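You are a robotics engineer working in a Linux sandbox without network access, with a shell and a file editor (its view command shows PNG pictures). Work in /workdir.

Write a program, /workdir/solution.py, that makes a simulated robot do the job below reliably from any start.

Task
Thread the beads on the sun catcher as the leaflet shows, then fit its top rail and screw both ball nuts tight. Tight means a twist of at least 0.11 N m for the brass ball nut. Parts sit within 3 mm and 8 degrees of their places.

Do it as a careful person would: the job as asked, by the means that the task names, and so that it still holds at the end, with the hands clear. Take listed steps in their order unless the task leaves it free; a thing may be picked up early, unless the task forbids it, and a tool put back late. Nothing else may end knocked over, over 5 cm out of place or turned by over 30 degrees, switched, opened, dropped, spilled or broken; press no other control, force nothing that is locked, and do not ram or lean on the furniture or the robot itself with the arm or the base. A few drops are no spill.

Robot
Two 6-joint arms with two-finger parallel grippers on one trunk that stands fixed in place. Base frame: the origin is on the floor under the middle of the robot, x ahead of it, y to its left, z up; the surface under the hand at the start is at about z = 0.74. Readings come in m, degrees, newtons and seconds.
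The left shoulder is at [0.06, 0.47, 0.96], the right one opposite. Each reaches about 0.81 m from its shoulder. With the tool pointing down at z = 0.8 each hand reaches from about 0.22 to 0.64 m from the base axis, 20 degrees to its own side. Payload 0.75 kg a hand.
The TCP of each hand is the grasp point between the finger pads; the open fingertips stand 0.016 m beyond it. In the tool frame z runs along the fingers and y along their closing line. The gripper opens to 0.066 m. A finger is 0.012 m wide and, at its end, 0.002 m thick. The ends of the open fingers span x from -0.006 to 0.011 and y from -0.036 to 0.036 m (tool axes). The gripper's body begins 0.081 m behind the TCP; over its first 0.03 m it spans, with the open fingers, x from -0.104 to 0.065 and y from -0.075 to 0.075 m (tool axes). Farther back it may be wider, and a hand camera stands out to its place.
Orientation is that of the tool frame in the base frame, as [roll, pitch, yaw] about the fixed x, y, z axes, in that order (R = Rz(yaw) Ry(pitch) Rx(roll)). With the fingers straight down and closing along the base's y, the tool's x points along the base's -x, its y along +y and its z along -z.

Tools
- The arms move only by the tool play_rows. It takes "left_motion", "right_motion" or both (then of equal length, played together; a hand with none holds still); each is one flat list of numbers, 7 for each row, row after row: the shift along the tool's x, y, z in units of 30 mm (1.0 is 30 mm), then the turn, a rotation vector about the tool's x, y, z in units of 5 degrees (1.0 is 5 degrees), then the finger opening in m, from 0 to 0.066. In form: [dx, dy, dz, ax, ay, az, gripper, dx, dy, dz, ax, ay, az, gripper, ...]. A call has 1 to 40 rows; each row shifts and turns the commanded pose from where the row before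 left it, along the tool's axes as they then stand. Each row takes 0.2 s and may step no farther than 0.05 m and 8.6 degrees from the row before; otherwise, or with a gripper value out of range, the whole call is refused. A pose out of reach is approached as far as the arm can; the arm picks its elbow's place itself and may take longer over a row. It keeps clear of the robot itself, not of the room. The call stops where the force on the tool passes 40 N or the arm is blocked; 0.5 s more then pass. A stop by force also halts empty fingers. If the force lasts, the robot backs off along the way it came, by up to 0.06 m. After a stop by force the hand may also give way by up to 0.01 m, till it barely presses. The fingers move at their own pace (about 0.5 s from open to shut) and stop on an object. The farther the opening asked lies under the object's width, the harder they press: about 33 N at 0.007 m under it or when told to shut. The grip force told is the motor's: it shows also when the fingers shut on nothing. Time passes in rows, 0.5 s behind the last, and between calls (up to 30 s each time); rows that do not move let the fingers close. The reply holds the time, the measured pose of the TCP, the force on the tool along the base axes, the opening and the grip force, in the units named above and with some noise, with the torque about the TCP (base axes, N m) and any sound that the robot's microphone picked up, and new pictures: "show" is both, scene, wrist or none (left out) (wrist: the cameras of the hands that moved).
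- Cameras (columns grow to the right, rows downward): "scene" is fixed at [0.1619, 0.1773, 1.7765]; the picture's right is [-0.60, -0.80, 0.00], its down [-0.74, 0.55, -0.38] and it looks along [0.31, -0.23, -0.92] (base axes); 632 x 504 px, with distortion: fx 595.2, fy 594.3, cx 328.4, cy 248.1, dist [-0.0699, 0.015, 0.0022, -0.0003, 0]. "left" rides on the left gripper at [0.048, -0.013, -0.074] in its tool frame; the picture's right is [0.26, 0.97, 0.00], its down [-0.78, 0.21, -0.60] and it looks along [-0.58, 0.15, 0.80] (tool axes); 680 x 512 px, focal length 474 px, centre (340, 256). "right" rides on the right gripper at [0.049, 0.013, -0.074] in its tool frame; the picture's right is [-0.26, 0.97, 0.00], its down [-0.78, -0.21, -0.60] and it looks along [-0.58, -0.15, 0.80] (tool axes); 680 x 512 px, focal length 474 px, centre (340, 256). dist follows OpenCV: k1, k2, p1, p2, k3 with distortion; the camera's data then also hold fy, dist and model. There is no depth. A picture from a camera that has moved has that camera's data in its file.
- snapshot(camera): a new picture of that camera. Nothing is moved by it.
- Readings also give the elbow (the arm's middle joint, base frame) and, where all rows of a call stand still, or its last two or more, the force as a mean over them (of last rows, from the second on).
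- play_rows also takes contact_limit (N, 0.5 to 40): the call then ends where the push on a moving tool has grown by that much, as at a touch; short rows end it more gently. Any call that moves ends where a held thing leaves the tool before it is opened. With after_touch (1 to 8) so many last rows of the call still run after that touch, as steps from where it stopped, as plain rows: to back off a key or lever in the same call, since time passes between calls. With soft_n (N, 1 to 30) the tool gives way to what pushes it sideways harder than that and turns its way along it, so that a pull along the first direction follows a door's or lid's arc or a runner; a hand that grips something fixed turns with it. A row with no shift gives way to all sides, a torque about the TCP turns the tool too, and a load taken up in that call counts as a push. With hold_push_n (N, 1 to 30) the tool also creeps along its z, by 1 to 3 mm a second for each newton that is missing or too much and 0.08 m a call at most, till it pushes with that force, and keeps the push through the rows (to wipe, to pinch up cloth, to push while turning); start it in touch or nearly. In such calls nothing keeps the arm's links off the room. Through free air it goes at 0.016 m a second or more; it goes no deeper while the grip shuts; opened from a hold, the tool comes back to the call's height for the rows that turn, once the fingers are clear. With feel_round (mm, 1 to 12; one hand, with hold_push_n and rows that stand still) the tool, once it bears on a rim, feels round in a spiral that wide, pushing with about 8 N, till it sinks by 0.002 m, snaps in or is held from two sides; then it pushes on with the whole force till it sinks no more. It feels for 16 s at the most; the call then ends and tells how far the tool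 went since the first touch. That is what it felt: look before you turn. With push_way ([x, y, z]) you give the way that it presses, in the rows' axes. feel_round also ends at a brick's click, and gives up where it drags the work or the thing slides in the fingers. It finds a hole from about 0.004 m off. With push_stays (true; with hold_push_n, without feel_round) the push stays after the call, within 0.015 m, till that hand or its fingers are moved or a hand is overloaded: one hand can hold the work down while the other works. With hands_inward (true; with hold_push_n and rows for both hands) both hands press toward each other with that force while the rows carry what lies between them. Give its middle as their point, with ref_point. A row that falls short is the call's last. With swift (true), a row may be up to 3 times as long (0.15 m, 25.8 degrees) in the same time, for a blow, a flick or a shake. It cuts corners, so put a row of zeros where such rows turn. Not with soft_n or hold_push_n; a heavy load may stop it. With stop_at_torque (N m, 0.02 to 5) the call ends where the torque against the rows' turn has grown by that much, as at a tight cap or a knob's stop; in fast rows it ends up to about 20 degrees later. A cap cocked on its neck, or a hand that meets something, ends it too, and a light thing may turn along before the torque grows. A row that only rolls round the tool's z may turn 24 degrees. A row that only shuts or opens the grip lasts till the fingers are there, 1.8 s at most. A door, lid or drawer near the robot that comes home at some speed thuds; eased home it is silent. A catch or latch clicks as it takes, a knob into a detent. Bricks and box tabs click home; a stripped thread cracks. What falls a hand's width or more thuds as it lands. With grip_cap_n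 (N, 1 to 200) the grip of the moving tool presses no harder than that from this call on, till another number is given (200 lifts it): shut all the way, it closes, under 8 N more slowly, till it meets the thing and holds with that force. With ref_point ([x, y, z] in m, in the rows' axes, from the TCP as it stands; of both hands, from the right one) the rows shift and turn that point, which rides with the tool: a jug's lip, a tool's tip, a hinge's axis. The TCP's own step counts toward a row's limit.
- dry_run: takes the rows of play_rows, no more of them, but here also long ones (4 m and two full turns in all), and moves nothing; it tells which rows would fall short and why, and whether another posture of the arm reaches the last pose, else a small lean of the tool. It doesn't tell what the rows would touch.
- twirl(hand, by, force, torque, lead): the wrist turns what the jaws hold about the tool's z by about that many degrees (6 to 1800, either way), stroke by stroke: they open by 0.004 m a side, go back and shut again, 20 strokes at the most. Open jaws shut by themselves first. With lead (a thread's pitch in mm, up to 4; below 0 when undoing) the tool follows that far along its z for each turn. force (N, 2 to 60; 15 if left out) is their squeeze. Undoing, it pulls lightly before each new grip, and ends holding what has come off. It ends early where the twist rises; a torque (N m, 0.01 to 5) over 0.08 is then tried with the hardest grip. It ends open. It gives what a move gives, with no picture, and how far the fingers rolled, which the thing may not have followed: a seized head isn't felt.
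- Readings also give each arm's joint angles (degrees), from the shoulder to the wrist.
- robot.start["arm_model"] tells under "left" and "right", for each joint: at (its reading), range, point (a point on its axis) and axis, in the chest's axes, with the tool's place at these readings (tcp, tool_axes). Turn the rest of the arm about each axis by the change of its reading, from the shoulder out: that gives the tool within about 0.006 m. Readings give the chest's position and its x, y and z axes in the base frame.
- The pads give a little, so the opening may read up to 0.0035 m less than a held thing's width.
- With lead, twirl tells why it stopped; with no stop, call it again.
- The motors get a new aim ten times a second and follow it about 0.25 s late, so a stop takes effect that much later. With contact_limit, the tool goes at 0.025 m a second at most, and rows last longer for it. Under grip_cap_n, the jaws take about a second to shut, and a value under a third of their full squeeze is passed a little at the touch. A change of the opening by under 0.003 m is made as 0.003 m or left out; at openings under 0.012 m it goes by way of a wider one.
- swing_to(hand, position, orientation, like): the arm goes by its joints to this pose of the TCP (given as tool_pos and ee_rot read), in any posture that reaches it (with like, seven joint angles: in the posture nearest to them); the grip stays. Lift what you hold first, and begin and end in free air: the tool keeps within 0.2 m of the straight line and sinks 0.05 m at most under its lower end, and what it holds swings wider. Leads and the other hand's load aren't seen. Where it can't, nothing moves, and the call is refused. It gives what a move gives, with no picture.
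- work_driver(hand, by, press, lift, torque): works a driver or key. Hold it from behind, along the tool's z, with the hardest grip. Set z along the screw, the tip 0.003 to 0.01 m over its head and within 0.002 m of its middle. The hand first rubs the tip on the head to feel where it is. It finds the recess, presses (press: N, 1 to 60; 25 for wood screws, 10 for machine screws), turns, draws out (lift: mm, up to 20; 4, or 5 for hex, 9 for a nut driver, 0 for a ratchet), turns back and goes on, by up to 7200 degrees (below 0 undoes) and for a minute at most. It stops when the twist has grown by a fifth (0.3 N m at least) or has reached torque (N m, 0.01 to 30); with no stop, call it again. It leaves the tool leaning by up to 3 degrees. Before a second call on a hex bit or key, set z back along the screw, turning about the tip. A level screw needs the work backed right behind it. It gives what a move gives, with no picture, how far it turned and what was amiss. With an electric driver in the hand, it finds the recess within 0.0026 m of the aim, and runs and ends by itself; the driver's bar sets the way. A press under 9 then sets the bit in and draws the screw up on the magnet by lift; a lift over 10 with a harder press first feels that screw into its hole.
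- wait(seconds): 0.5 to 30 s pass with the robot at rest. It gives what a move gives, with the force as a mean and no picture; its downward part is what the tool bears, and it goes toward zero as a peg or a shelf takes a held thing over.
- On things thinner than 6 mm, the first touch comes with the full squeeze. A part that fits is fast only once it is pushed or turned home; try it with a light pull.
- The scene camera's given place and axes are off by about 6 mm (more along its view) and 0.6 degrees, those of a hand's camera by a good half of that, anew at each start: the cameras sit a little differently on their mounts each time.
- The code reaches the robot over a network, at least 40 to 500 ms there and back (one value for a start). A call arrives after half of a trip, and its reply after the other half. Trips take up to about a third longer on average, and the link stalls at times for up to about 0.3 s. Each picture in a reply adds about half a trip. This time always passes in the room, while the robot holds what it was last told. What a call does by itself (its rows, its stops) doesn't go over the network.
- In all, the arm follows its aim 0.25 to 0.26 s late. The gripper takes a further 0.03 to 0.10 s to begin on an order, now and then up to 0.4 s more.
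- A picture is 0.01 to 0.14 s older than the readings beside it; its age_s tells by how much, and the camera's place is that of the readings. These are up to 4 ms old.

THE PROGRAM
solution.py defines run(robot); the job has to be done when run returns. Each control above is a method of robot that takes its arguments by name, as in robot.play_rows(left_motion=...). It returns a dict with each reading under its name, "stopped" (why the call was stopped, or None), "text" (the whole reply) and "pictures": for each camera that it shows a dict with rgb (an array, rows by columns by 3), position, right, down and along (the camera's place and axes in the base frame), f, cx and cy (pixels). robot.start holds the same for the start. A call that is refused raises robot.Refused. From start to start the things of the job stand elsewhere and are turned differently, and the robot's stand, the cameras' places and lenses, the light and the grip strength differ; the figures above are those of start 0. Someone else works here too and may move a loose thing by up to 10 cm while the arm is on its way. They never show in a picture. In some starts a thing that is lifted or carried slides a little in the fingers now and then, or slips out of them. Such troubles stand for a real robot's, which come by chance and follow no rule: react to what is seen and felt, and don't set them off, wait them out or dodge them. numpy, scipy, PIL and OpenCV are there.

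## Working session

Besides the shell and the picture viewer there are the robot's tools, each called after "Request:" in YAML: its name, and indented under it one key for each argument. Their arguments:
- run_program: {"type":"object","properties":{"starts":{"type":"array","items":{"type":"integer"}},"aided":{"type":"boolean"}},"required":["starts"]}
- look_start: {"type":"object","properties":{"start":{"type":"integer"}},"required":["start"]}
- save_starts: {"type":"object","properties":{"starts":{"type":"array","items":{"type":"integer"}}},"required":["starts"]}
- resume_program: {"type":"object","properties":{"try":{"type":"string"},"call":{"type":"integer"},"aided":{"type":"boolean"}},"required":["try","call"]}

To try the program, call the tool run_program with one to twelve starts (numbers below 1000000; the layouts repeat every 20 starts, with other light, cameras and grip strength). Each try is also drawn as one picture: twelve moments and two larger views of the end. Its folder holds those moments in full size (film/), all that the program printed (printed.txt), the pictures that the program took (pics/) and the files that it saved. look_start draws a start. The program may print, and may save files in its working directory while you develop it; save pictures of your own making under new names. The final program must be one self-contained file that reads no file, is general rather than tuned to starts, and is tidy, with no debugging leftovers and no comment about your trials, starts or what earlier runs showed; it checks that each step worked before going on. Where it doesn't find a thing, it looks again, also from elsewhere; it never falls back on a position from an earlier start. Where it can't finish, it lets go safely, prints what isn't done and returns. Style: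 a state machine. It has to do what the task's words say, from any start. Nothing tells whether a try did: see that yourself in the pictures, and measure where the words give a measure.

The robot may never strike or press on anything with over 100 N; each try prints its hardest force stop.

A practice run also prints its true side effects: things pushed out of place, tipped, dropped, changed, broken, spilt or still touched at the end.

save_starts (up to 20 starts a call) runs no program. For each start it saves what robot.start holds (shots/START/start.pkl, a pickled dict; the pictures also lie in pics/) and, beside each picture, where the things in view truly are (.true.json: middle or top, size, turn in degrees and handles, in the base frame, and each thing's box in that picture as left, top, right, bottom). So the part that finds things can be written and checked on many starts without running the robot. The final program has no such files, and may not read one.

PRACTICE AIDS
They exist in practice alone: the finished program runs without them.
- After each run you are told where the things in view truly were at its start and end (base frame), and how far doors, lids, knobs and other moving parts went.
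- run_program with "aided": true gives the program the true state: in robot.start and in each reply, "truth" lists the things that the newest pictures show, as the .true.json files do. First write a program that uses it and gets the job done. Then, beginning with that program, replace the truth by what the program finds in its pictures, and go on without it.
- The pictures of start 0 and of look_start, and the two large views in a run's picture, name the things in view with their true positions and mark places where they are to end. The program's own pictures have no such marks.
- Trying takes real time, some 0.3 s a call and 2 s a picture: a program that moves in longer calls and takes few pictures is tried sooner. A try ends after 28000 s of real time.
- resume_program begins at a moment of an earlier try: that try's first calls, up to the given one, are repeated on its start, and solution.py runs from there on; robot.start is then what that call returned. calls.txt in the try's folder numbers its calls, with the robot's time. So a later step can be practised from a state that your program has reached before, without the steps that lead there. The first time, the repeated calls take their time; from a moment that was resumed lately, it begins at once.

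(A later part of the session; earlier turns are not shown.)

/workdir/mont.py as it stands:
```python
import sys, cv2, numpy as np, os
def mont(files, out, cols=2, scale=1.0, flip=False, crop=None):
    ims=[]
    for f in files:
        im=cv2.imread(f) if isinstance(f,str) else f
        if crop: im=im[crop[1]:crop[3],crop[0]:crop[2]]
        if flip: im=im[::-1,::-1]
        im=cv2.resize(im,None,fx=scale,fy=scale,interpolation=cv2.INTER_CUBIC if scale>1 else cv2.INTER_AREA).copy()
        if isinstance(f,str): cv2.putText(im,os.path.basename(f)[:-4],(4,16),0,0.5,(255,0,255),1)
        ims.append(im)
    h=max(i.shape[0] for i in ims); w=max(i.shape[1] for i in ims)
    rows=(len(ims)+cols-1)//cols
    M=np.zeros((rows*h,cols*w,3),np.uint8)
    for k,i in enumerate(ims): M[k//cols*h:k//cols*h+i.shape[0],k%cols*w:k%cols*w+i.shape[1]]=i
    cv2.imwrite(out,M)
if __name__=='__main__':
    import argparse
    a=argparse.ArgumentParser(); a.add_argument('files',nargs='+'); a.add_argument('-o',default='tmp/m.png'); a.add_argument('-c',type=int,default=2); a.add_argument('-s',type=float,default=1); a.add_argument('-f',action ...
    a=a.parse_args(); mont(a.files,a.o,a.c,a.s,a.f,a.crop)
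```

```bash
cd /workdir && cat src/h_worker.py
```

```text
# ------------------------------------------------------------------ skills

# Where each camera is aimed to see its side of the table: x, y and the tool's tilt.
SURVEY = {"left": ((0.28, 0.32, -20), (0.42, 0.32, -10), (0.56, 0.28, -5), (0.55, 0.1, -5), (0.4, 0.1, -10),
                   (0.27, 0.04, -15)),
          "right": ((0.28, -0.46, -20), (0.42, -0.46, -10), (0.56, -0.44, -5), (0.55, -0.25, -5), (0.4, -0.25, -10),
                    (0.27, -0.2, -15))}


class Worker:
    """Looking, taking and putting down. The pose of the held part is told in its tool's axes."""

    def __init__(self, robot):
        self.link = Link(robot)
        self.left, self.right = self.arms = [Arm(self.link, side) for side in ("left", "right")]
        self.calibration = Calibration(self.arms)
        self.room = Room(self.calibration)
        self.planner = Planner(self.room, self.arms)
        self.arm, self.held, self.origin = self.left, None, None

    def use(self, arm):
        """Makes an arm the working one, after parking the other."""
        if arm is not self.arm:
            self.park()
        self.arm = arm
        return arm

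    def travel(self, *poses, **options):
        """Goes over the frame's top to the first pose, then on through the others."""
        detour = [self.arm.above(pose) for pose in (self.arm.tool, poses[0]) if pose.p[2] < SAFE - 5 * MM]
        self.arm.go(*detour, *poses, **options)

    def park(self):
        if length(self.arm.tool.p - self.arm.home.p) > 0.03:
            self.travel(self.arm.home, rest=0)

    def look_at(self, point, twist=0, tilt=0, distance=0.3):
        """A picture of a point, from the nearest pose to the wished one that the arm can take."""
        arm = self.arm
        wishes = [(abs(dt) / 10 + abs(dd) / 0.04 + abs(twist) * (1 - share) / 15, twist * share, tilt + dt, distance + dd)
                  for share in (1, 0.6, 0.3, 0) for dt in range(-30, 41, 5) for dd in np.arange(0, 0.25, 0.02)]
        for _, turned, tilted, away in sorted(wishes):
            pose = arm.aimed_at(point, arm.bearing(point) + turned, tilted, away)
            if pose.p[2] > SAFE - 5 * MM and tilted < 40 and arm.ease(pose) > 3:
                self.travel(pose, rest=2, show="wrist", grip=None if self.held else arm.WIDE)
                return arm.look()
        raise Trouble(f"the {arm.side} camera can't be aimed at {point.round(2)}")

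    def search_fingers(self):
        """Two pictures in which the fingertips were found, each at another opening."""
        arm, views = self.arm, []
        for opening, twist in ((0.05, 0), (0.025, 0), (0.04, 35), (0.03, -35), (0.045, -70)):
            arm.swing_to(Pose(arm.home.p, turn_z(twist) @ arm.home.R))
            arm.set_grip(opening, show="wrist")
            view = arm.look()
            views += [view] * self.calibration.see_fingers(view)
            if len(views) == 2:
                return views
        raise Trouble(f"the {arm.side} camera doesn't show the fingers")

    def search_frame(self, moved):
        for aside, twist in (((0, 0), 0), ((-0.06, 0), 25), ((0.06, 0), -25), ((0, 0.1), 0), ((0, -0.1), 0)):
            view = self.look_at(self.room.frame.p + [*aside, 0.04], twist, 5, 0.38)
            if self.calibration.find_frame(view, moved):
                return view
        raise Trouble("the frame isn't to be seen")

    def circle_frame(self, stations):
        """Looks at the frame from some (twist, tilt, distance); returns the pictures that showed it."""
        views = (self.look_at(self.room.frame.p + UP * 0.07, *station) for station in stations)
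        return [view for view in views if self.calibration.see_frame(view, (16, 10, 6, 4, 2.5, 2.5))]

    def carry_frame(self, goal, grip, lift):
        """Carries the frame by its middle rod to a new place."""
        arm, sighting = self.arm, Sighting(self.room)
        self.travel(arm.behind(grip.at(sighting.point(0, ROD_HOLD))), grip=grip.opening, rest=2, show="wrist")
        sighting.update(arm.look())
        arm.go(grip.at(sighting.point(0, ROD_HOLD + 40)), rest=0)
        arm.hover(grip.at(sighting.point(0, ROD_HOLD + 20)).p, 1.2 * MM)
        sighting.update(arm.look())
        arm.sink(grip.at(sighting.point(0, ROD_HOLD)).p[2])
        start, taken = sighting.pose, arm.tool
        note("rod at", taken.into(sighting.point(0, ROD_HOLD)) / MM)  # DEV
        arm.set_grip(0.0, rest=5)
        arm.rise_to(taken.p[2] + lift)
        note("lifted", (arm.tool.p - taken.p) / MM, arm.opening)  # DEV
        for pose in frame_path(start, goal):
            aim = (pose @ start.inverse() @ taken).shifted(UP * lift)
            arm.move(aim.shifted(arm.aim.p - arm.tool.p), step=0.008, rest=0)
            note("carried", (arm.tool.p - aim.p) / MM)  # DEV
        arm.shift((aim.p - arm.tool.p) * [1, 1, 0], step=0.005)
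        arm.rise_to(taken.p[2] + MM)
        arm.shift(-UP * 6 * MM, step=0.003)
        note("set down", (arm.tool.p - aim.p + UP * lift) / MM, (arm.aim.p - arm.tool.p) / MM)  # DEV
        self.calibration.put_frame(arm.tool @ taken.inverse() @ start, 5, 6)
        self.let_go(0.03)
        arm.shift(UP * 0.03, step=0.012)

    def inspect(self, part, grip):
        """Finds a loose part from behind the pose that would take it."""
        if grip:
            self.travel(self.arm.behind(grip.at(part.pose.p)), grip=max(grip.opening, 0.045), rest=2, show="wrist")
        view = self.arm.look() if grip else self.look_at(part.pose.p, distance=0.22)
        self.room.hide_frame(view)
        if not part.locate(view, self.room.floor(part.pose.p)):
            raise Trouble(f"the {part} isn't where it was")
        self.room.loose = [other for other in self.room.loose
                           if other is part or length(other.pose.p - part.pose.p) > 15 * MM]

    def take(self, part, grip):
        """Takes a part that has just been inspected, and finds how it lies in the fingers."""
        arm, floor = self.arm, self.room.floor(part.pose.p)
        over = UP * (part.pose.out(part.points)[:, 2].max() - part.pose.p[2] + 10 * MM)
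        arm.go(grip.at(part.pose.p + over + UP * 0.02), grip=grip.opening, rest=0)
        for _ in range(3):
            arm.hover(grip.at(part.pose.p + over).p, 1.3 * MM)
            if not part.track(arm.look(), floor):
                raise Trouble(f"the {part} isn't where it was")
            miss = (arm.tool.out(grip.hold) - part.pose.p) @ turn_z(grip.azimuth)
            if abs(miss[0]) < 2 * MM and abs(miss[1]) < 1.5 * MM:
                break
        left = arm.sink(grip.at(part.pose.p).p[2], 3 * MM)
        note("grasp", str(part), grip[:3], "at", arm.tool.into(part.pose.p) / MM, "left", left / MM)  # DEV
        if left > 5 * MM:
            raise Trouble(f"the fingers don't get down around the {part}")
        in_hand = arm.tool.inverse() @ part.pose
        arm.set_grip(0.0, rest=5, grip_cap_n=200)
        self.room.loose.remove(part)
        self.origin = part.pose.p, grip.axes
        self.held, part.pose = part, Pose(in_hand.p * [1, 0, 1], in_hand.R)
        if arm.shift(UP * 0.035, step=0.012, rest=1, show="wrist"):
            raise Trouble(f"the {part} didn't come up")
        self.see_held(arm.look(), 2.0)

    def see_held(self, view, play=1.0):
        """Finds the held part's pose in the fingers. It counts as having slid only if that fits clearly better."""
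        part, before = self.held, view.tool @ self.held.pose
        if view.opening < part.width - 7 * MM:
            raise Trouble(f"the {part} isn't in the fingers")
        turns = np.array([0.4, 1.0, 0.4] if part.kind == "rail" else [1.5, 2.0, 1.5]) * play
        fit, merit = part.fit(view, before, spread(turns, np.array([0.3, 0.15, 0.4]) * play, view.tool.R), (6, 4, 2.5, 2.5))
        guesses = [np.zeros(6)]
        if min(support(fit) + 0.1, support(fit, part.holes, 1) if fit.expected[part.holes].sum() > 8 else 1) < 0.75:
            guesses += [np.r_[roll, pitch, 0, 0, 0, 0] for roll in (0, -8, 8) for pitch in (0, -8, 8, -18, 18)][1:]
            guesses += [np.r_[0, pitch, 0, x, 0, z] for pitch in (0, -12, 12) for x in (-3, 0, 3) for z in (-3, 0, 3) if x or z]
        slid, more = part.best_fit(view, [view.tool @ part.pose.nudged(guess) for guess in guesses],
                                   spread(2.5 * turns, (1.5, 0.25, 1.5), view.tool.R))
        note("held", str(part), round(view.opening / MM, 1), part.pose.step_to(view.tool.inverse() @ fit.pose), view.tool.into(fit.pose.p) / MM, fit.found, fit.expected, len(guesses), round(more - merit), *(["SLID", part.pose.step_to(view.tool.inverse() @ slid.pose), slid.found] if more > merit + 0.15 * fit.expected.sum() else []), pose=fit.pose, slid=slid.pose, kind=part.kind)  # DEV
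        if more > merit + 0.15 * fit.expected.sum():
            fit = slid
        if support(fit, least=40) < 0.3:
            raise Trouble(f"the {part} isn't to be seen in the fingers")
        part.pose = view.tool.inverse() @ fit.pose
        view.block(fit.pose.out(part.points), 3)

    def sight(self, sighting, loose=0.0):
        """Finds both the held part and the frame in one picture."""
        view = self.arm.look()
        self.see_held(view, 1 + loose)
        sighting.update(view, loose)

    def put_down(self, spot, axes):
        """Sets the held part down at a spot with the tool at these axes."""
        arm, part, floor = self.arm, self.held, self.room.floor(spot)

        def tool_pose():
            return Pose(part.resting(spot, axes @ part.pose.R, floor).p - axes @ part.pose.p, axes)

        self.travel(tool_pose().shifted(UP * 0.04), tool_pose().shifted(UP * 0.015), rest=1, show="wrist")
        self.see_held(arm.look())
        left = arm.sink(tool_pose().p[2] - 1 * MM, 3 * MM)
        note("put", str(part), "left", left / MM, "lean", angle_between(arm.tool.R @ part.pose.axis, UP))  # DEV
        part.pose = arm.tool @ part.pose
        self.let_go(part.width + 12 * MM)
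        self.room.loose.append(part)
        arm.shift(UP * 0.02 - arm.tool.axis * 0.01, -arm.tool.axis * 0.03, rest=1)

    def let_go(self, opening):
        self.arm.set_grip(opening, rest=4)
        self.held = None


class Sighting:
    """The frame's pose as one arm sees it from close by, which is truer for that arm than the calibration's."""

    def __init__(self, room):
        self.room, self.pose = room, room.frame
        self.covariance = spread((0.25, 0.25, 0.8), (2.0, 2.0, 0.7))

    def update(self, view, loose=0.0):
        """Fits what a picture shows of the frame; loose (mm) allows for a push since the last one."""
        for play, reaches in ((loose, (14, 8, 5, 3, 2.5)), (loose + 4, (30, 20, 14, 8, 5, 3, 2.5))):
            covariance = self.covariance + spread((0.08 + 0.2 * loose, 0.08 + 0.2 * loose, 0.08 + 0.4 * play),
                                                  (0.25 + play, 0.25 + play, 0.25 + 0.3 * loose))
            fit = fit_shape(view, self.room.calibration.shape, self.pose, covariance, reaches, gap=3.0)
            note("frame", self.room.frame.step_to(fit.pose), fit.found[:8], fit.expected[:8], pose=fit.pose, shape=[tuple(s) for s in self.room.calibration.shape])  # DEV
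            if fit.expected.sum() < 15:
                return
            if support(fit) > 0.5:
                self.pose, self.covariance = fit.pose, np.linalg.inv(np.linalg.inv(covariance) + fit.info)
                return
        raise Trouble("the frame isn't where it was")

    def point(self, x, z):
        return self.pose.out([x * MM, 0, z * MM])


class Insertion:
    """Brings the hole of the held bead or nut onto the rod or stud at x. Places on the frame are in mm."""

    def __init__(self, worker, x, axes):
        self.worker, self.arm, self.part, self.x, self.axes = worker, worker.arm, worker.held, x, axes
        self.top, self.height = (STUD_TOP, NUT) if self.part.kind == "nut" else (ROD_TOP, BEAD)
        self.sighting = Sighting(worker.room)

    @property
    def mouth(self):
        """The lower end of the hole, in the tool's axes."""
        return self.part.pose.out([0, 0, -self.height / 2 * MM])

    @property
    def lean(self):
        return angle_between(self.arm.tool.R @ self.part.pose.axis, UP)

    def miss(self):
        """Where the mouth is, from the tip, in mm."""
        return (self.arm.tool.out(self.mouth) - self.sighting.point(self.x, self.top)) / MM

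    def tool_over(self, gap, aside=0.0):
        """The tool pose that holds the part upright with its mouth a gap above the tip."""
        axes = swing(self.axes @ self.part.pose.axis, UP) @ self.axes
        if angle_between(axes[:, 2], self.axes[:, 2]) > (4 if self.part.kind == "nut" else 16):
            raise Trouble(f"the {self.part} has turned in the fingers")
        return Pose(self.sighting.point(self.x + aside, self.top + gap) - axes @ self.mouth, axes)

    def look_beside(self, side, go, loose=0.0):
        """Looks at the tip where the picture isn't hidden by the part or the fingers."""
        pose = self.tool_over(32)
        camera = pose @ self.arm.mount()
        ray, tip = camera.R @ [0.17 * side, -0.36, 1], self.sighting.point(self.x, self.top) - camera.p
        go(self.arm.reachable(pose.shifted(tip - ray * tip[2] / ray[2])), rest=3, show="wrist")
        self.worker.sight(self.sighting, loose)

    def take_up(self, gap):
        """Lowers the part's known place along the camera's line of sight, where a touch showed a gap (mm) too much."""
        ray = unit(self.part.pose.p - self.arm.mount().p)
        self.part.pose = self.part.pose.shifted(ray * gap * MM / -(self.arm.tool.R @ ray)[2])

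    def feel_rail(self):
        """Sets the nut on the rail for a moment, which tells how far it stands out of the fingers."""
        arm, aside = self.arm, -22 * np.sign(self.x)
        arm.go(self.tool_over(22, aside), rest=0)
        arm.hover(self.tool_over(RAIL_TOP - self.top + 4, aside).p, 2 * MM)
        arm.shift(-UP * (self.miss()[2] + self.top - RAIL_TOP + 6) * MM, step=0.003)
        note("felt", self.miss()[2] + self.top - RAIL_TOP, arm.read("contact_force"))  # DEV
        self.take_up(np.clip(self.miss()[2] + self.top - RAIL_TOP, -3, 3))
        arm.shift(UP * 0.03, step=0.012)

    def slip_on(self, depth):
        """Lowers the part by depth (mm) over the tip, trying again where it lands on its rim."""
        arm = self.arm
        self.look_beside(-1, self.worker.travel)
        self.look_beside(1, arm.go)
        if self.part.kind == "nut":
            self.feel_rail()
        arm.go(self.tool_over(22), rest=0)
        for attempt in range(12):
            arm.hover(self.sighting.point(self.x, self.top + 3.5) - arm.tool.R @ self.mouth, 0.65 * MM)
            self.worker.sight(self.sighting)
            note("over", self.miss() @ turn_z(arm.bearing(arm.tool.p)), "lean", self.lean)  # DEV
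            if self.lean > 3:
                arm.shift(UP * 0.02)
                arm.go(self.tool_over(22), rest=0)
            elif length(self.miss()[:2]) < 0.9:
                if self.lower(depth):
                    return
                arm.shift(UP * 0.03, step=0.012)
                self.look_beside((-1) ** attempt, arm.go, 1.5)
                arm.go(self.tool_over(22), rest=0)
        raise Trouble(f"the {self.part} doesn't go on")

    def lower(self, depth):
        """Goes down onto the tip; returns whether the tip has entered the hole."""
        arm = self.arm
        arm.shift(-UP * (self.miss()[2] + 5.5) * MM, step=0.003)
        gap = self.miss()[2]
        note("touch", self.miss() @ turn_z(arm.bearing(arm.tool.p)), arm.read("contact_force"))  # DEV
        if gap < -2 and depth > 5:
            arm.sink(arm.tool.p[2] - (gap + depth) * MM, 6 * MM)
        self.worker.sight(self.sighting, 0.7)
        note("in", self.miss() @ turn_z(arm.bearing(arm.tool.p)), self.lean, arm.read("contact_force"))  # DEV
        if length(self.miss()[:2]) < 3 and self.miss()[2] < -0.55 * depth:
            return True
        self.take_up(np.clip(gap - 0.3, 0, 2))
        return False
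```

```bash
cd /workdir && cat src/i_job.py src/dev.py lib.py
```

```text
# --------------------------------------------------------------------- job

TIGHT = 0.11  # The least twist of a tight nut, in N m.
STROKE = 145  # The wrist rolls this far to either side.


class Job(Worker):
    """The state machine. Each state is a method that returns the next state."""

    PATIENCE = 8  # So many setbacks in a row, and the job is given up.

    def __init__(self, robot):
        super().__init__(robot)
        self.todo = [list(stage) for stage in STAGES]
        self.step = self.part = self.grip = self.nut_pose = None
        self.drags = []
        self.setbacks = 0

    def work(self, state=None):
        state = state or self.calibrate
        while state:
            note("state", state.__name__, checkpoint(self, state))  # DEV
            try:
                state = state()
            except Trouble as trouble:
                note("TROUBLE", str(trouble))  # DEV
                print(f"Setback: {trouble}.")
                self.setbacks += 1
                state = self.recover
            if self.setbacks > self.PATIENCE:
                state = self.finish()

    def calibrate(self):
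        finger_views, frame_views = [], []
        for arm in self.arms[::-1]:
            self.arm = arm
            finger_views += self.search_fingers()
        for arm in self.arms:
            self.use(arm)
            frame_views.append(self.search_frame(moved=not frame_views))
            frame_views += self.circle_frame(((35, 5, 0.27), (40, 30, 0.25), (0, 35, 0.36), (-40, 30, 0.25),
                                              (-35, 5, 0.27), (0, -10, 0.36), (0, 15, 0.22)))
        self.calibration.refine(finger_views, frame_views)
        note("calibrated", len(frame_views), self.calibration.place, self.left.errors, self.right.errors)  # DEV
        return self.survey

    def survey(self):
        views = []
        for arm in sorted(self.arms, key=lambda arm: arm is not self.arm):
            self.use(arm)
            views += [self.look_at(np.array([x, y, TABLE]), 0, tilt, 0.34) for x, y, tilt in SURVEY[arm.side]]
        self.room.survey(views)
        note("surveyed", len(self.room.loose), [str(p) for p in self.room.loose if p.kind in ("nut", "rail")])  # DEV
        return self.place_frame

    def place_frame(self):
        """Brings the empty frame to where both arms can work on it."""
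        frame = self.room.frame
        now = self.planner.reach_cost(frame.p, heading(frame.R[:, 0]))[0] + self.planner.crowding(frame)
        if self.room.mounted or now < 40:
            return self.choose
        cost, carry = self.planner.frame_place()
        note("frame plan", now, cost, carry and (carry.arm.side, carry.grip[:3], carry.goal.p, heading(carry.goal.R[:, 0]), carry.lift))  # DEV
        if cost + 20 > now or not carry:
            return self.choose
        self.use(carry.arm)
        self.carry_frame(carry.goal, carry.grip, carry.lift)
        for arm in sorted(self.arms, key=lambda arm: arm is not self.arm):
            self.use(arm)
            self.search_frame(moved=arm is carry.arm)
            self.circle_frame(((35, 25, 0.25), (-35, 25, 0.25)))
            note("frame now", self.calibration.place)  # DEV
        return self.choose

    def choose(self):
        """Picks a step of the stage that is due, and the part and the arm for it."""
        self.todo = [stage for stage in self.todo if stage]
        if not self.todo:
            return self.finish
        if self.todo[0][0].kind == "twist":
            self.step = self.todo[0][-1]
            self.part = next(part for part in self.room.mounted if part.kind == "nut" and part.pose.p[0] * self.step.x > 0)
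            self.use(self.right)
            return self.run_down
        options = [(10 * (arm is not self.arm) + 300 * length(part.pose.p - arm.home.p), (step, part, arm))
                   for step in self.todo[0] for part in self.room.loose if part.kind == step.kind
                   for arm in ([self.right] if part.kind in ("nut", "rail") else self.arms)]
        if not options:
            raise Trouble(f"no {self.todo[0][0].kind} part is to be seen")
        _, (self.step, self.part, arm) = cheapest(
            options, lambda option: np.clip(self.planner.mounting(*option[::-1])[0] - 30, 0, 300))
        note("chosen", self.step, arm.side, self.part.pose.p)  # DEV
        self.use(arm)
        return self.fetch

    def fetch(self):
        """Looks at the part, and takes it if it stands so that it can be mounted."""
        arm, part = self.arm, self.part
        _, grips = self.planner.mounting(arm, part, self.step)
        self.inspect(part, grips[0] if grips else self.planner.any_grip(arm, part)[1])
        if part.kind != self.step.kind:
            return self.choose
        cost, grips = self.planner.mounting(arm, part, self.step)
        note("mounting", cost, grips and [grip[:3] for grip in grips])  # DEV
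        if not grips or not part.stands:
            return self.regrasp
        self.take(part, grips[0])
        self.grip = grips[1]
        return {"rail": self.fit_rail, "nut": self.start_nut}.get(part.kind, self.thread)

    def regrasp(self):
        """Stands a lying part up, or moves a part to where it is easier to get at."""
        arm, part, planner = self.arm, self.part, self.planner
        self.setbacks += 0.5
        cost, turn = (np.inf, None) if part.stands else planner.standing_up(arm, part)
        if not turn:
            cost, turn = planner.moving(arm, part, lambda part: planner.mounting(arm, part, self.step) if part.stands
                                        else planner.standing_up(arm, part))
        note("regrasp", cost, turn and (turn.grip[:3], turn.spot, heading(-turn.axes[:, 0]), angle_between(-turn.axes[:, 2], UP)))  # DEV
        if not turn:
            raise Trouble(f"the {part} can't be got at")
        self.inspect(part, turn.grip)
        self.take(part, turn.grip)
        self.put_down(turn.spot, turn.axes)
        return self.fetch

    def thread(self):
        """Puts the held bead over its rod's tip and lets it slide down."""
        Insertion(self, self.step.x, self.grip.axes).slip_on(10)
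        self.let_go(self.held.width + 10 * MM)
        self.arm.shift(UP * 0.03, step=0.015)
        return self.check

    def fit_rail(self):
        """Lowers the held rail over both studs, down to the posts' shoulders."""
        arm, rail, sighting = self.arm, self.held, Sighting(self.room)
        way_round = turn_z(180 * ((self.grip.axes @ rail.pose.R[:, 0]) @ sighting.pose.R[:, 0] < 0))

        def tool_over(gap):
            return sighting.pose @ Pose(UP * (STUD_TOP + gap + RAIL[2] / 2) * MM, way_round) @ rail.pose.inverse()

        def ends():
            return sighting.pose.into((arm.tool @ rail.pose).out([[x * MM, 0, -RAIL[2] / 2 * MM] for x in POSTS])) / MM

        for attempt in range(4):
            for x in POSTS:
                aside = sighting.pose.R[:, 0] * 0.8 * x * MM - tool_over(0).R[:, 1] * 0.03
                self.travel(arm.reachable(tool_over(48).shifted(aside)), rest=3, show="wrist")
                self.sight(sighting, 1.5 * (attempt > 0 and x < 0))
            arm.go(tool_over(48), tool_over(24), rest=0)
            for _ in range(10):
                arm.hover(tool_over(4).p, 0.6 * MM)
                self.see_held(arm.look())
                misses = length(abs(ends()[:, :2]) - [POSTS[1], 0])
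                note("over", ends().ravel(), misses)  # DEV
                if misses.max() < 1.0 and np.ptp(ends()[:, 2]) < 4:
                    break
                arm.shift(UP * 0.015)
                arm.twist(arm.tool.step_to(tool_over(0))[:3])
                arm.offsets = []
            arm.shift(-UP * (ends()[:, 2].max() - STUD_TOP + 6) * MM, step=0.003)
            note("touch", ends().ravel(), arm.read("contact_force"))  # DEV
            if ends()[:, 2].mean() < STUD_TOP - 2:
                arm.sink(tool_over(SHOULDER - STUD_TOP).p[2], 5 * MM)
            self.see_held(arm.look(), 2.0)
            note("down", ends().ravel(), arm.read("contact_force"))  # DEV
            if ends()[:, 2].max() < SHOULDER + 6:
                self.let_go(rail.width + 12 * MM)
                arm.shift(UP * 0.04, step=0.012)
                return self.check
            arm.shift(UP * 0.04, step=0.008)
        raise Trouble("the rail doesn't go on")

    def start_nut(self):
        """Sets the held nut on its stud and gives it a first turn."""
        arm, nut, insertion = self.arm, self.held, Insertion(self, self.step.x, self.grip.axes)
        insertion.slip_on(2.2)
        arm.roll(STROKE - arm.rolled)
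        note("started", insertion.miss(), arm.read("contact_force"))  # DEV
        arm.shift(UP * 4 * MM)
        self.let_go(nut.width + 12 * MM)
        arm.shift(UP * 0.04, step=0.012)
        return self.check

    def follow_nut(self, view):
        """Finds the nut on its stud, which the frame may have been dragged along with."""
        nut, covariance = self.part, spread(0.7, (1.5, 1.5, 0.5))
        fit, _ = nut.fit(view, self.nut_pose, covariance)
        if support(fit, least=40) < 0.6:
            shifts = level_grid((-6, 7), (-6, 7), 0.0, 3).reshape(-1, 3) * MM
            fit, _ = nut.best_fit(view, [self.nut_pose.shifted(shift) for shift in shifts], covariance)
        if support(fit, least=40) < 0.4:
            raise Trouble("the nut isn't to be seen on its stud")
        self.nut_pose = upright(fit.pose.p)
        note("nut", (fit.pose.p - self.room.frame.out([self.step.x * MM, 0, self.step.z * MM])) / MM, "in tool", view.tool.into(fit.pose.p) / MM, fit.found, fit.expected, pose=fit.pose, kind="nut")  # DEV

    def wind_back(self, to, leeway):
        """Rolls the open hand back around the nut until it comes to rest centred on it.

        Rolling shakes the joints loose, so the hand settles where the command has it; that is what gets corrected.
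        """
        arm = self.arm
        arm.set_grip(self.part.width + 13 * MM)
        for _ in range(8):
            if arm.rolled < to + 60:
                arm.roll(to + 100 - arm.rolled)
            arm.roll(to - arm.rolled, show="wrist")
            self.follow_nut(arm.look())
            miss = arm.tool.into(self.nut_pose.p) - NUT_HOLD
            if length(miss) > 0.7 * MM:
                arm.shift(arm.tool.R @ miss * 0.7)
            if np.all(abs(miss) < leeway * np.array([1, 1.3, 1.5])):
                return
        raise Trouble("the hand doesn't get centred on the nut")

    def run_down(self):
        """Turns the started nut with a light grip, stroke by stroke, until it meets the rail."""
        arm, nut = self.arm, self.part
        self.nut_pose = self.room.frame @ nut.pose
        seat = TABLE + self.step.z * MM
        grip = Grip(arm.bearing(self.nut_pose.p) + STROKE - 100, 0, nut.width + 13 * MM, NUT_HOLD)
        self.travel(arm.reachable(grip.at(self.nut_pose.p + UP * 0.045)), grip=grip.opening, rest=2, show="wrist")
        self.follow_nut(arm.look())
        arm.go(grip.at(self.nut_pose.p + UP * 0.04), rest=0)
        arm.hover(grip.at(self.nut_pose.p + UP * 0.022).p, 1.2 * MM)
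        arm.sink(grip.at(self.nut_pose.p + UP * 3 * MM).p[2], 0)
        self.drags = []
        for _ in range(22):
            self.wind_back(-STROKE, 1.8 * MM)
            arm.set_grip(0.0, rest=5, grip_cap_n=15)
            stopped = arm.roll(STROKE - arm.rolled, stop_at_torque=0.08)
            note("stroke", stopped and stopped[:60], arm.rolled, arm.read("moment"), arm.opening)  # DEV
            if not stopped:
                self.drags.append(arm.read("moment")[2])
            self.nut_pose = self.nut_pose.shifted(-UP * 0.8 * MM * (arm.rolled + STROKE) / 360)
            nut.pose = upright([self.step.x * MM, 0, self.nut_pose.p[2] - TABLE])
            if stopped and self.nut_pose.p[2] < seat + 2.5 * MM:
                return self.tighten
        raise Trouble("the nut doesn't run down")

    def tighten(self):
        """Turns the nut with the hardest grip until the twist, less the wrist's own drag, is well over the least."""
        arm, drag = self.arm, max(np.mean(self.drags or [0.06]), 0.03)
        for _ in range(8):
            self.wind_back(-40, 1.3 * MM)
            arm.set_grip(0.0, rest=6, grip_cap_n=200)
            twists = []
            while len(twists) < 12:
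                arm.roll(4, rest=2)
                twists.append(arm.read("moment")[2] - drag)
                if len(twists) > 2 and np.mean(twists[-3:]) > 1.5 * TIGHT:
                    note("tight", drag, np.array(twists))  # DEV
                    arm.roll(-1)
                    arm.set_grip(self.part.width + 13 * MM, rest=4)
                    arm.shift(UP * 0.04, step=0.012)
                    return self.check
            note("not tight", drag, np.array(twists))  # DEV
        raise Trouble("the nut doesn't get tight")

    def check(self):
        """Looks, if need be from several sides, whether the part sits in its place."""
        part, step, room = self.part, self.step, self.room
        pose = upright([step.x * MM, 0, step.z * MM])
        self.calibration.loosen_frame(*((5, 3) if step.kind == "twist" else (1.5, 0.7)))
        for twist in (0, 45, -45):
            view = self.look_at(room.frame.out([step.x * MM / 2, 0, (step.z + 70) * MM / 2]), twist, 10, 0.24)
            if not self.calibration.see_frame(view, (16, 10, 6, 4, 2.5, 2.5), 30):
                note("check: no frame")  # DEV
                self.search_frame(moved=True)
                continue
            fit, _ = part.fit(view, room.frame @ pose, spread(1.5, (0.7, 0.7, 1.5)), (6, 4, 2.5, 2.5))
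            note("check", self.calibration.place, (room.frame @ pose).step_to(fit.pose), fit.found, fit.expected, "absent:", part.fit(view, room.frame @ pose.shifted(UP * 0.02), spread(1.5, (0.7, 0.7, 1.5)), (6, 4, 2.5, 2.5))[0].found, pose=fit.pose, kind=part.kind)  # DEV
            if support(fit, least=25) > 0.45 and abs(fit.pose.p[2] - TABLE - step.z * MM) < 3 * MM:
                room.mount(part, step)
                self.todo[0].remove(step)
                self.setbacks = 0
                return self.choose
        raise Trouble(f"the {part} isn't in its place")

    def free_hand(self):
        """Puts a held part back where it came from, or else lets go of whatever is between the fingers."""
        arm = self.arm
        if self.held and arm.opening > self.held.width - 7 * MM:
            arm.shift(UP * 0.03, step=0.01)
            self.put_down(*self.origin)
        else:
            self.let_go(min(max(arm.opening, 0.02) + 0.01, arm.WIDE))
            arm.shift(UP * 0.03, step=0.01)

    def recover(self):
        """Frees the hand, and finds the frame and the loose parts anew."""
        self.free_hand()
        self.search_frame(moved=True)
        self.circle_frame(((35, 25, 0.25), (-35, 25, 0.25)))
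        return self.survey

    def finish(self):
        """Takes the hands away and tells what isn't done."""
        self.free_hand()
        self.park()
        missing = [f"{step.kind} at {step.x} mm" for stage in self.todo for step in stage]
        print("Not done: " + ", ".join(missing) if missing else "The sun catcher is assembled.")


def run(robot):
    Job(robot).work()
import re, pickle, sys, time, traceback, copy
np.set_printoptions(suppress=True, linewidth=200, precision=2, legacy="1.25")
LOG, JOB, NOTES = [], [], open('notes.txt', 'w')
def strip(reply):
    r = dict(reply); r["pictures"] = {k: {a: b for a, b in v.items() if a != "rgb"} for k, v in (reply.get("pictures") or {}).items()}
    return r
def state():
    if not JOB or not hasattr(JOB[0], "calibration"): return None
    c = JOB[0].calibration
    return dict(errors={a.side: a.errors.copy() for a in c.arms}, place=c.place.copy())
_call = Link.call
def call(self, control, **arguments):
    LOG[-1]["state"] = state()
    stack = [f.name for f in traceback.extract_stack()[:-1] if f.filename.endswith("solution.py")]
    try: reply = _call(self, control, **arguments)
    except Trouble as t:
        print("REFUSED", t); raise
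    LOG.append(dict(control=control, args=arguments, reply=strip(reply), stack=stack, notes=[]))
    if reply.get("stopped"): note("stopped", reply["stopped"])
    return reply
Link.call = call
def note(tag, *what, **data):
    LOG[-1]["notes"].append((tag, what, data))
    print(f"[{len(LOG) - 1} {LOG[-1]['reply']['clock']:.0f}s]", tag, re.sub(r"(\.\d{3})\d+", r"\1", " ".join(map(str, what))), file=NOTES, flush=True)
def truth(name):
    return [t for t in LOG[-1]["reply"].get("truth", []) if name in t["name"]]
CKPT = {}
def dumps(x):
    import io
    class P(pickle.Pickler):
        def persistent_id(self, o):
            if o is JOB[0].link: return "link"
            if isinstance(o, type) and globals().get(o.__name__) is o and o.__module__ == Pose.__module__: return o.__name__
    f = io.BytesIO(); P(f).dump(x); return f.getvalue()
def loads(b, link):
    import io
    class U(pickle.Unpickler):
        def persistent_load(self, k): return link if k == "link" else globals()[k]
    return U(io.BytesIO(b)).load()
def checkpoint(job, state):
    n = len(LOG) - 1 + int(FLAGS.get("call", 0))
    CKPT.setdefault(n, (state.__name__, dumps(job.__dict__), dumps(LOG[0].get("first", LOG[0]["reply"]))))
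    pickle.dump(CKPT, open("ckpt.pkl", "wb"))
    return n
_init = Job.__init__
def init(self, robot):
    JOB.append(self); _init(self, robot)
    if "layers" in FLAGS: self.todo = self.todo[:int(FLAGS["layers"])] + self.todo[5:]
Job.__init__ = init
_run = run
def run(robot):
    LOG.append(dict(control="start", args={}, reply=strip(robot.start), stack=[], notes=[]))
    t0 = time.process_time()
    try:
        if "RESUME" in globals():
            job = Job.__new__(Job); JOB.append(job); link = Link(robot)
            job.__dict__.update(loads(RESUME[1], link))
            for part in job.room.loose + job.room.mounted: part.__init__(part.kind, part.pose)
            LOG[0]["first"] = loads(RESUME[2], link)
            job.work(getattr(job, FLAGS.get("state", RESUME[0])))
        else: _run(robot)
    except Exception: traceback.print_exc(file=sys.stdout)
    LOG[-1]["state"] = state()
    print("cpu", round(time.process_time() - t0), "calls", len(LOG))
    def plain(x):
        if isinstance(x, Pose): return ("Pose", x.p, x.R)
        if isinstance(x, dict): return {k: plain(v) for k, v in x.items()}
        if isinstance(x, (list, tuple)): return [plain(v) for v in x]
        return x
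    pickle.dump(plain(LOG), open("log.pkl", "wb"))
import glob, pickle, os, sys, time
for _f in sorted(glob.glob('/workdir/src/[a-z]_*.py')): exec(compile(open(_f).read(), _f, 'exec'))
from mont import mont
VERBOSE=[False]
def note(tag,*what,**data):
    if VERBOSE[0]: print(tag,*what)
np.set_printoptions(suppress=True, linewidth=200, precision=2)
class FakeRobot:
    Refused = KeyError
    def __init__(self, start): self.start = start
def overlay(view, items, scale=2, crop=None):
    im = cv2.resize(view.rgb[..., ::-1], None, fx=scale, fy=scale, interpolation=cv2.INTER_CUBIC).copy()
    bl = cv2.resize(view.blocked, None, fx=scale, fy=scale, interpolation=cv2.INTER_NEAREST)
    cv2.drawContours(im, cv2.findContours(bl, cv2.RETR_LIST, cv2.CHAIN_APPROX_NONE)[0], -1, (0, 0, 200), 1)
    for shape, pose in items:
        o = outline_of(view, shape, pose, 4)
        if not len(o.piece): continue
        e, w = find_edges(view, shape, o, 2.5)
        for u, ee, ww in zip(o.pixels, e, w):
            cv2.circle(im, tuple(int(v) for v in ((u + .5) * scale - .5) * 4), 5, (0, 255, 0) if ww > 0 and length(u - ee) < 1.3 else (255, 0, 255), -1, cv2.LINE_AA, 2)
    if crop is not None:
        (x, y), r = crop; x = int(np.clip(x, r, 680 - r)); y = int(np.clip(y, r, 512 - r))
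        im = im[(y - r) * scale:(y + r) * scale, (x - r) * scale:(x + r) * scale]
    return im[::-1, ::-1]
class Run:
    def __init__(self, name):
        self.dir = sorted(glob.glob(f'/workdir/runs/{name}'))[-1]
        self.log = pickle.load(open(self.dir + '/log.pkl', 'rb'))
        self.link = Link(FakeRobot(self.log[0].get('first', self.log[0]['reply'])))
        self.arms = [Arm(self.link, 'left'), Arm(self.link, 'right')]
        self.cal = Calibration(self.arms)
    def at(self, i, state=None):
        self.link.reply = r = self.log[i]['reply']
        st = self.log[i if state is None else state].get('state')
        if st:
            for a in self.arms: a.errors = st['errors'][a.side]
            self.cal.place = st['place']
        return r
    def view(self, i, state=None, side=None):
        r = dict(self.at(i, state)); side = side or [k for k in r['pictures'] if k != 'scene'][0]
        r['pictures'] = {side: dict(r['pictures'][side], rgb=cv2.imread(self.file(i, side))[..., ::-1])}
        self.link.reply = r
        return self.arms[side == 'right'].look()
    def file(self, i, side):
        return sorted(glob.glob(f'{self.dir}/pics/*_{side}.png'), key=lambda f: int(os.path.basename(f).split('_')[0]))[sum(side in e['reply']['pictures'] for e in self.log[:i])]
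    def noted(self, tag):
        return [(i, n[1], n[2]) for i, e in enumerate(self.log) for n in e['notes'] if n[0] == tag]
def unplain(x): return Pose(x[1], x[2])
def joint_log(R, arm):
    """per call: (index, commanded joints, measured joints)"""
    out = []; R.at(0); cmd = arm.reading
    for i, e in enumerate(R.log):
        R.at(i)
        if e['control'] == 'swing_to' and e['args']['hand'] == arm.side:
            cmd = Pose(np.array(e['args']['position']), Rotation.from_euler('xyz', e['args']['orientation'], True).as_matrix())
        elif e['args'].get(arm.side + '_motion'):
            for row in np.reshape(e['args'][arm.side + '_motion'], (-1, 7)):
                cmd = Pose(cmd.out(row[:3] * .03), cmd.R @ turn(row[3:6] * 5))
            if e['reply']['stopped']: cmd = arm.reading
        else: continue
        out.append((i, arm.linkage.inverse(cmd), arm.joints))
    return out
def torques(arm):
    q = arm.joints; P = arm.linkage.forward(q); F = np.array(arm.read('contact_force')); M = np.array(arm.read('moment'))
    t = []
    for k in range(6):
        s = P.step_to(arm.linkage.forward(q + np.eye(6)[k] * .01)) / np.radians(.01)
        t.append(np.radians(s[:3]) @ M + s[3:] * MM @ F)
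    return np.array(t)
def load_job(name, call=None):
    import io
    R = Run(name); C = pickle.load(open(R.dir + '/ckpt.pkl', 'rb'))
    call = max(k for k in C if call is None or k <= call)
    class U(pickle.Unpickler):
        def persistent_load(self, k): return R.link if k == "link" else globals()[k]
    job = Job.__new__(Job); job.__dict__.update(U(io.BytesIO(C[call][1])).load())
    for part in job.room.loose + job.room.mounted: part.__init__(part.kind, part.pose)
    R.link.reply = R.log[min(call, len(R.log) - 1)]['reply']
    return R, job, C[call][0]
def draw_room(room, extra=(), name='tmp/a.png'):
    im = np.full((700, 1100, 3), 255, np.uint8)
    px = lambda p: (int(500 - p[1] * 1000), int(800 - p[0] * 1000))
    for b in room.balls():
        if b[2] < .8: cv2.circle(im, px(b), int(b[3] * 1000), (120, 120, 120), 1)
    for p in room.loose:
        cv2.putText(im, p.kind[:3], px(p.pose.p), 0, .4, (200, 0, 0))
        cv2.line(im, px(p.pose.p), px(p.pose.p + p.pose.axis * .03), (0, 0, 255), 2)
    for p in extra: cv2.circle(im, px(p), 3, (0, 160, 0), -1)
    cv2.imwrite(name, im)
```

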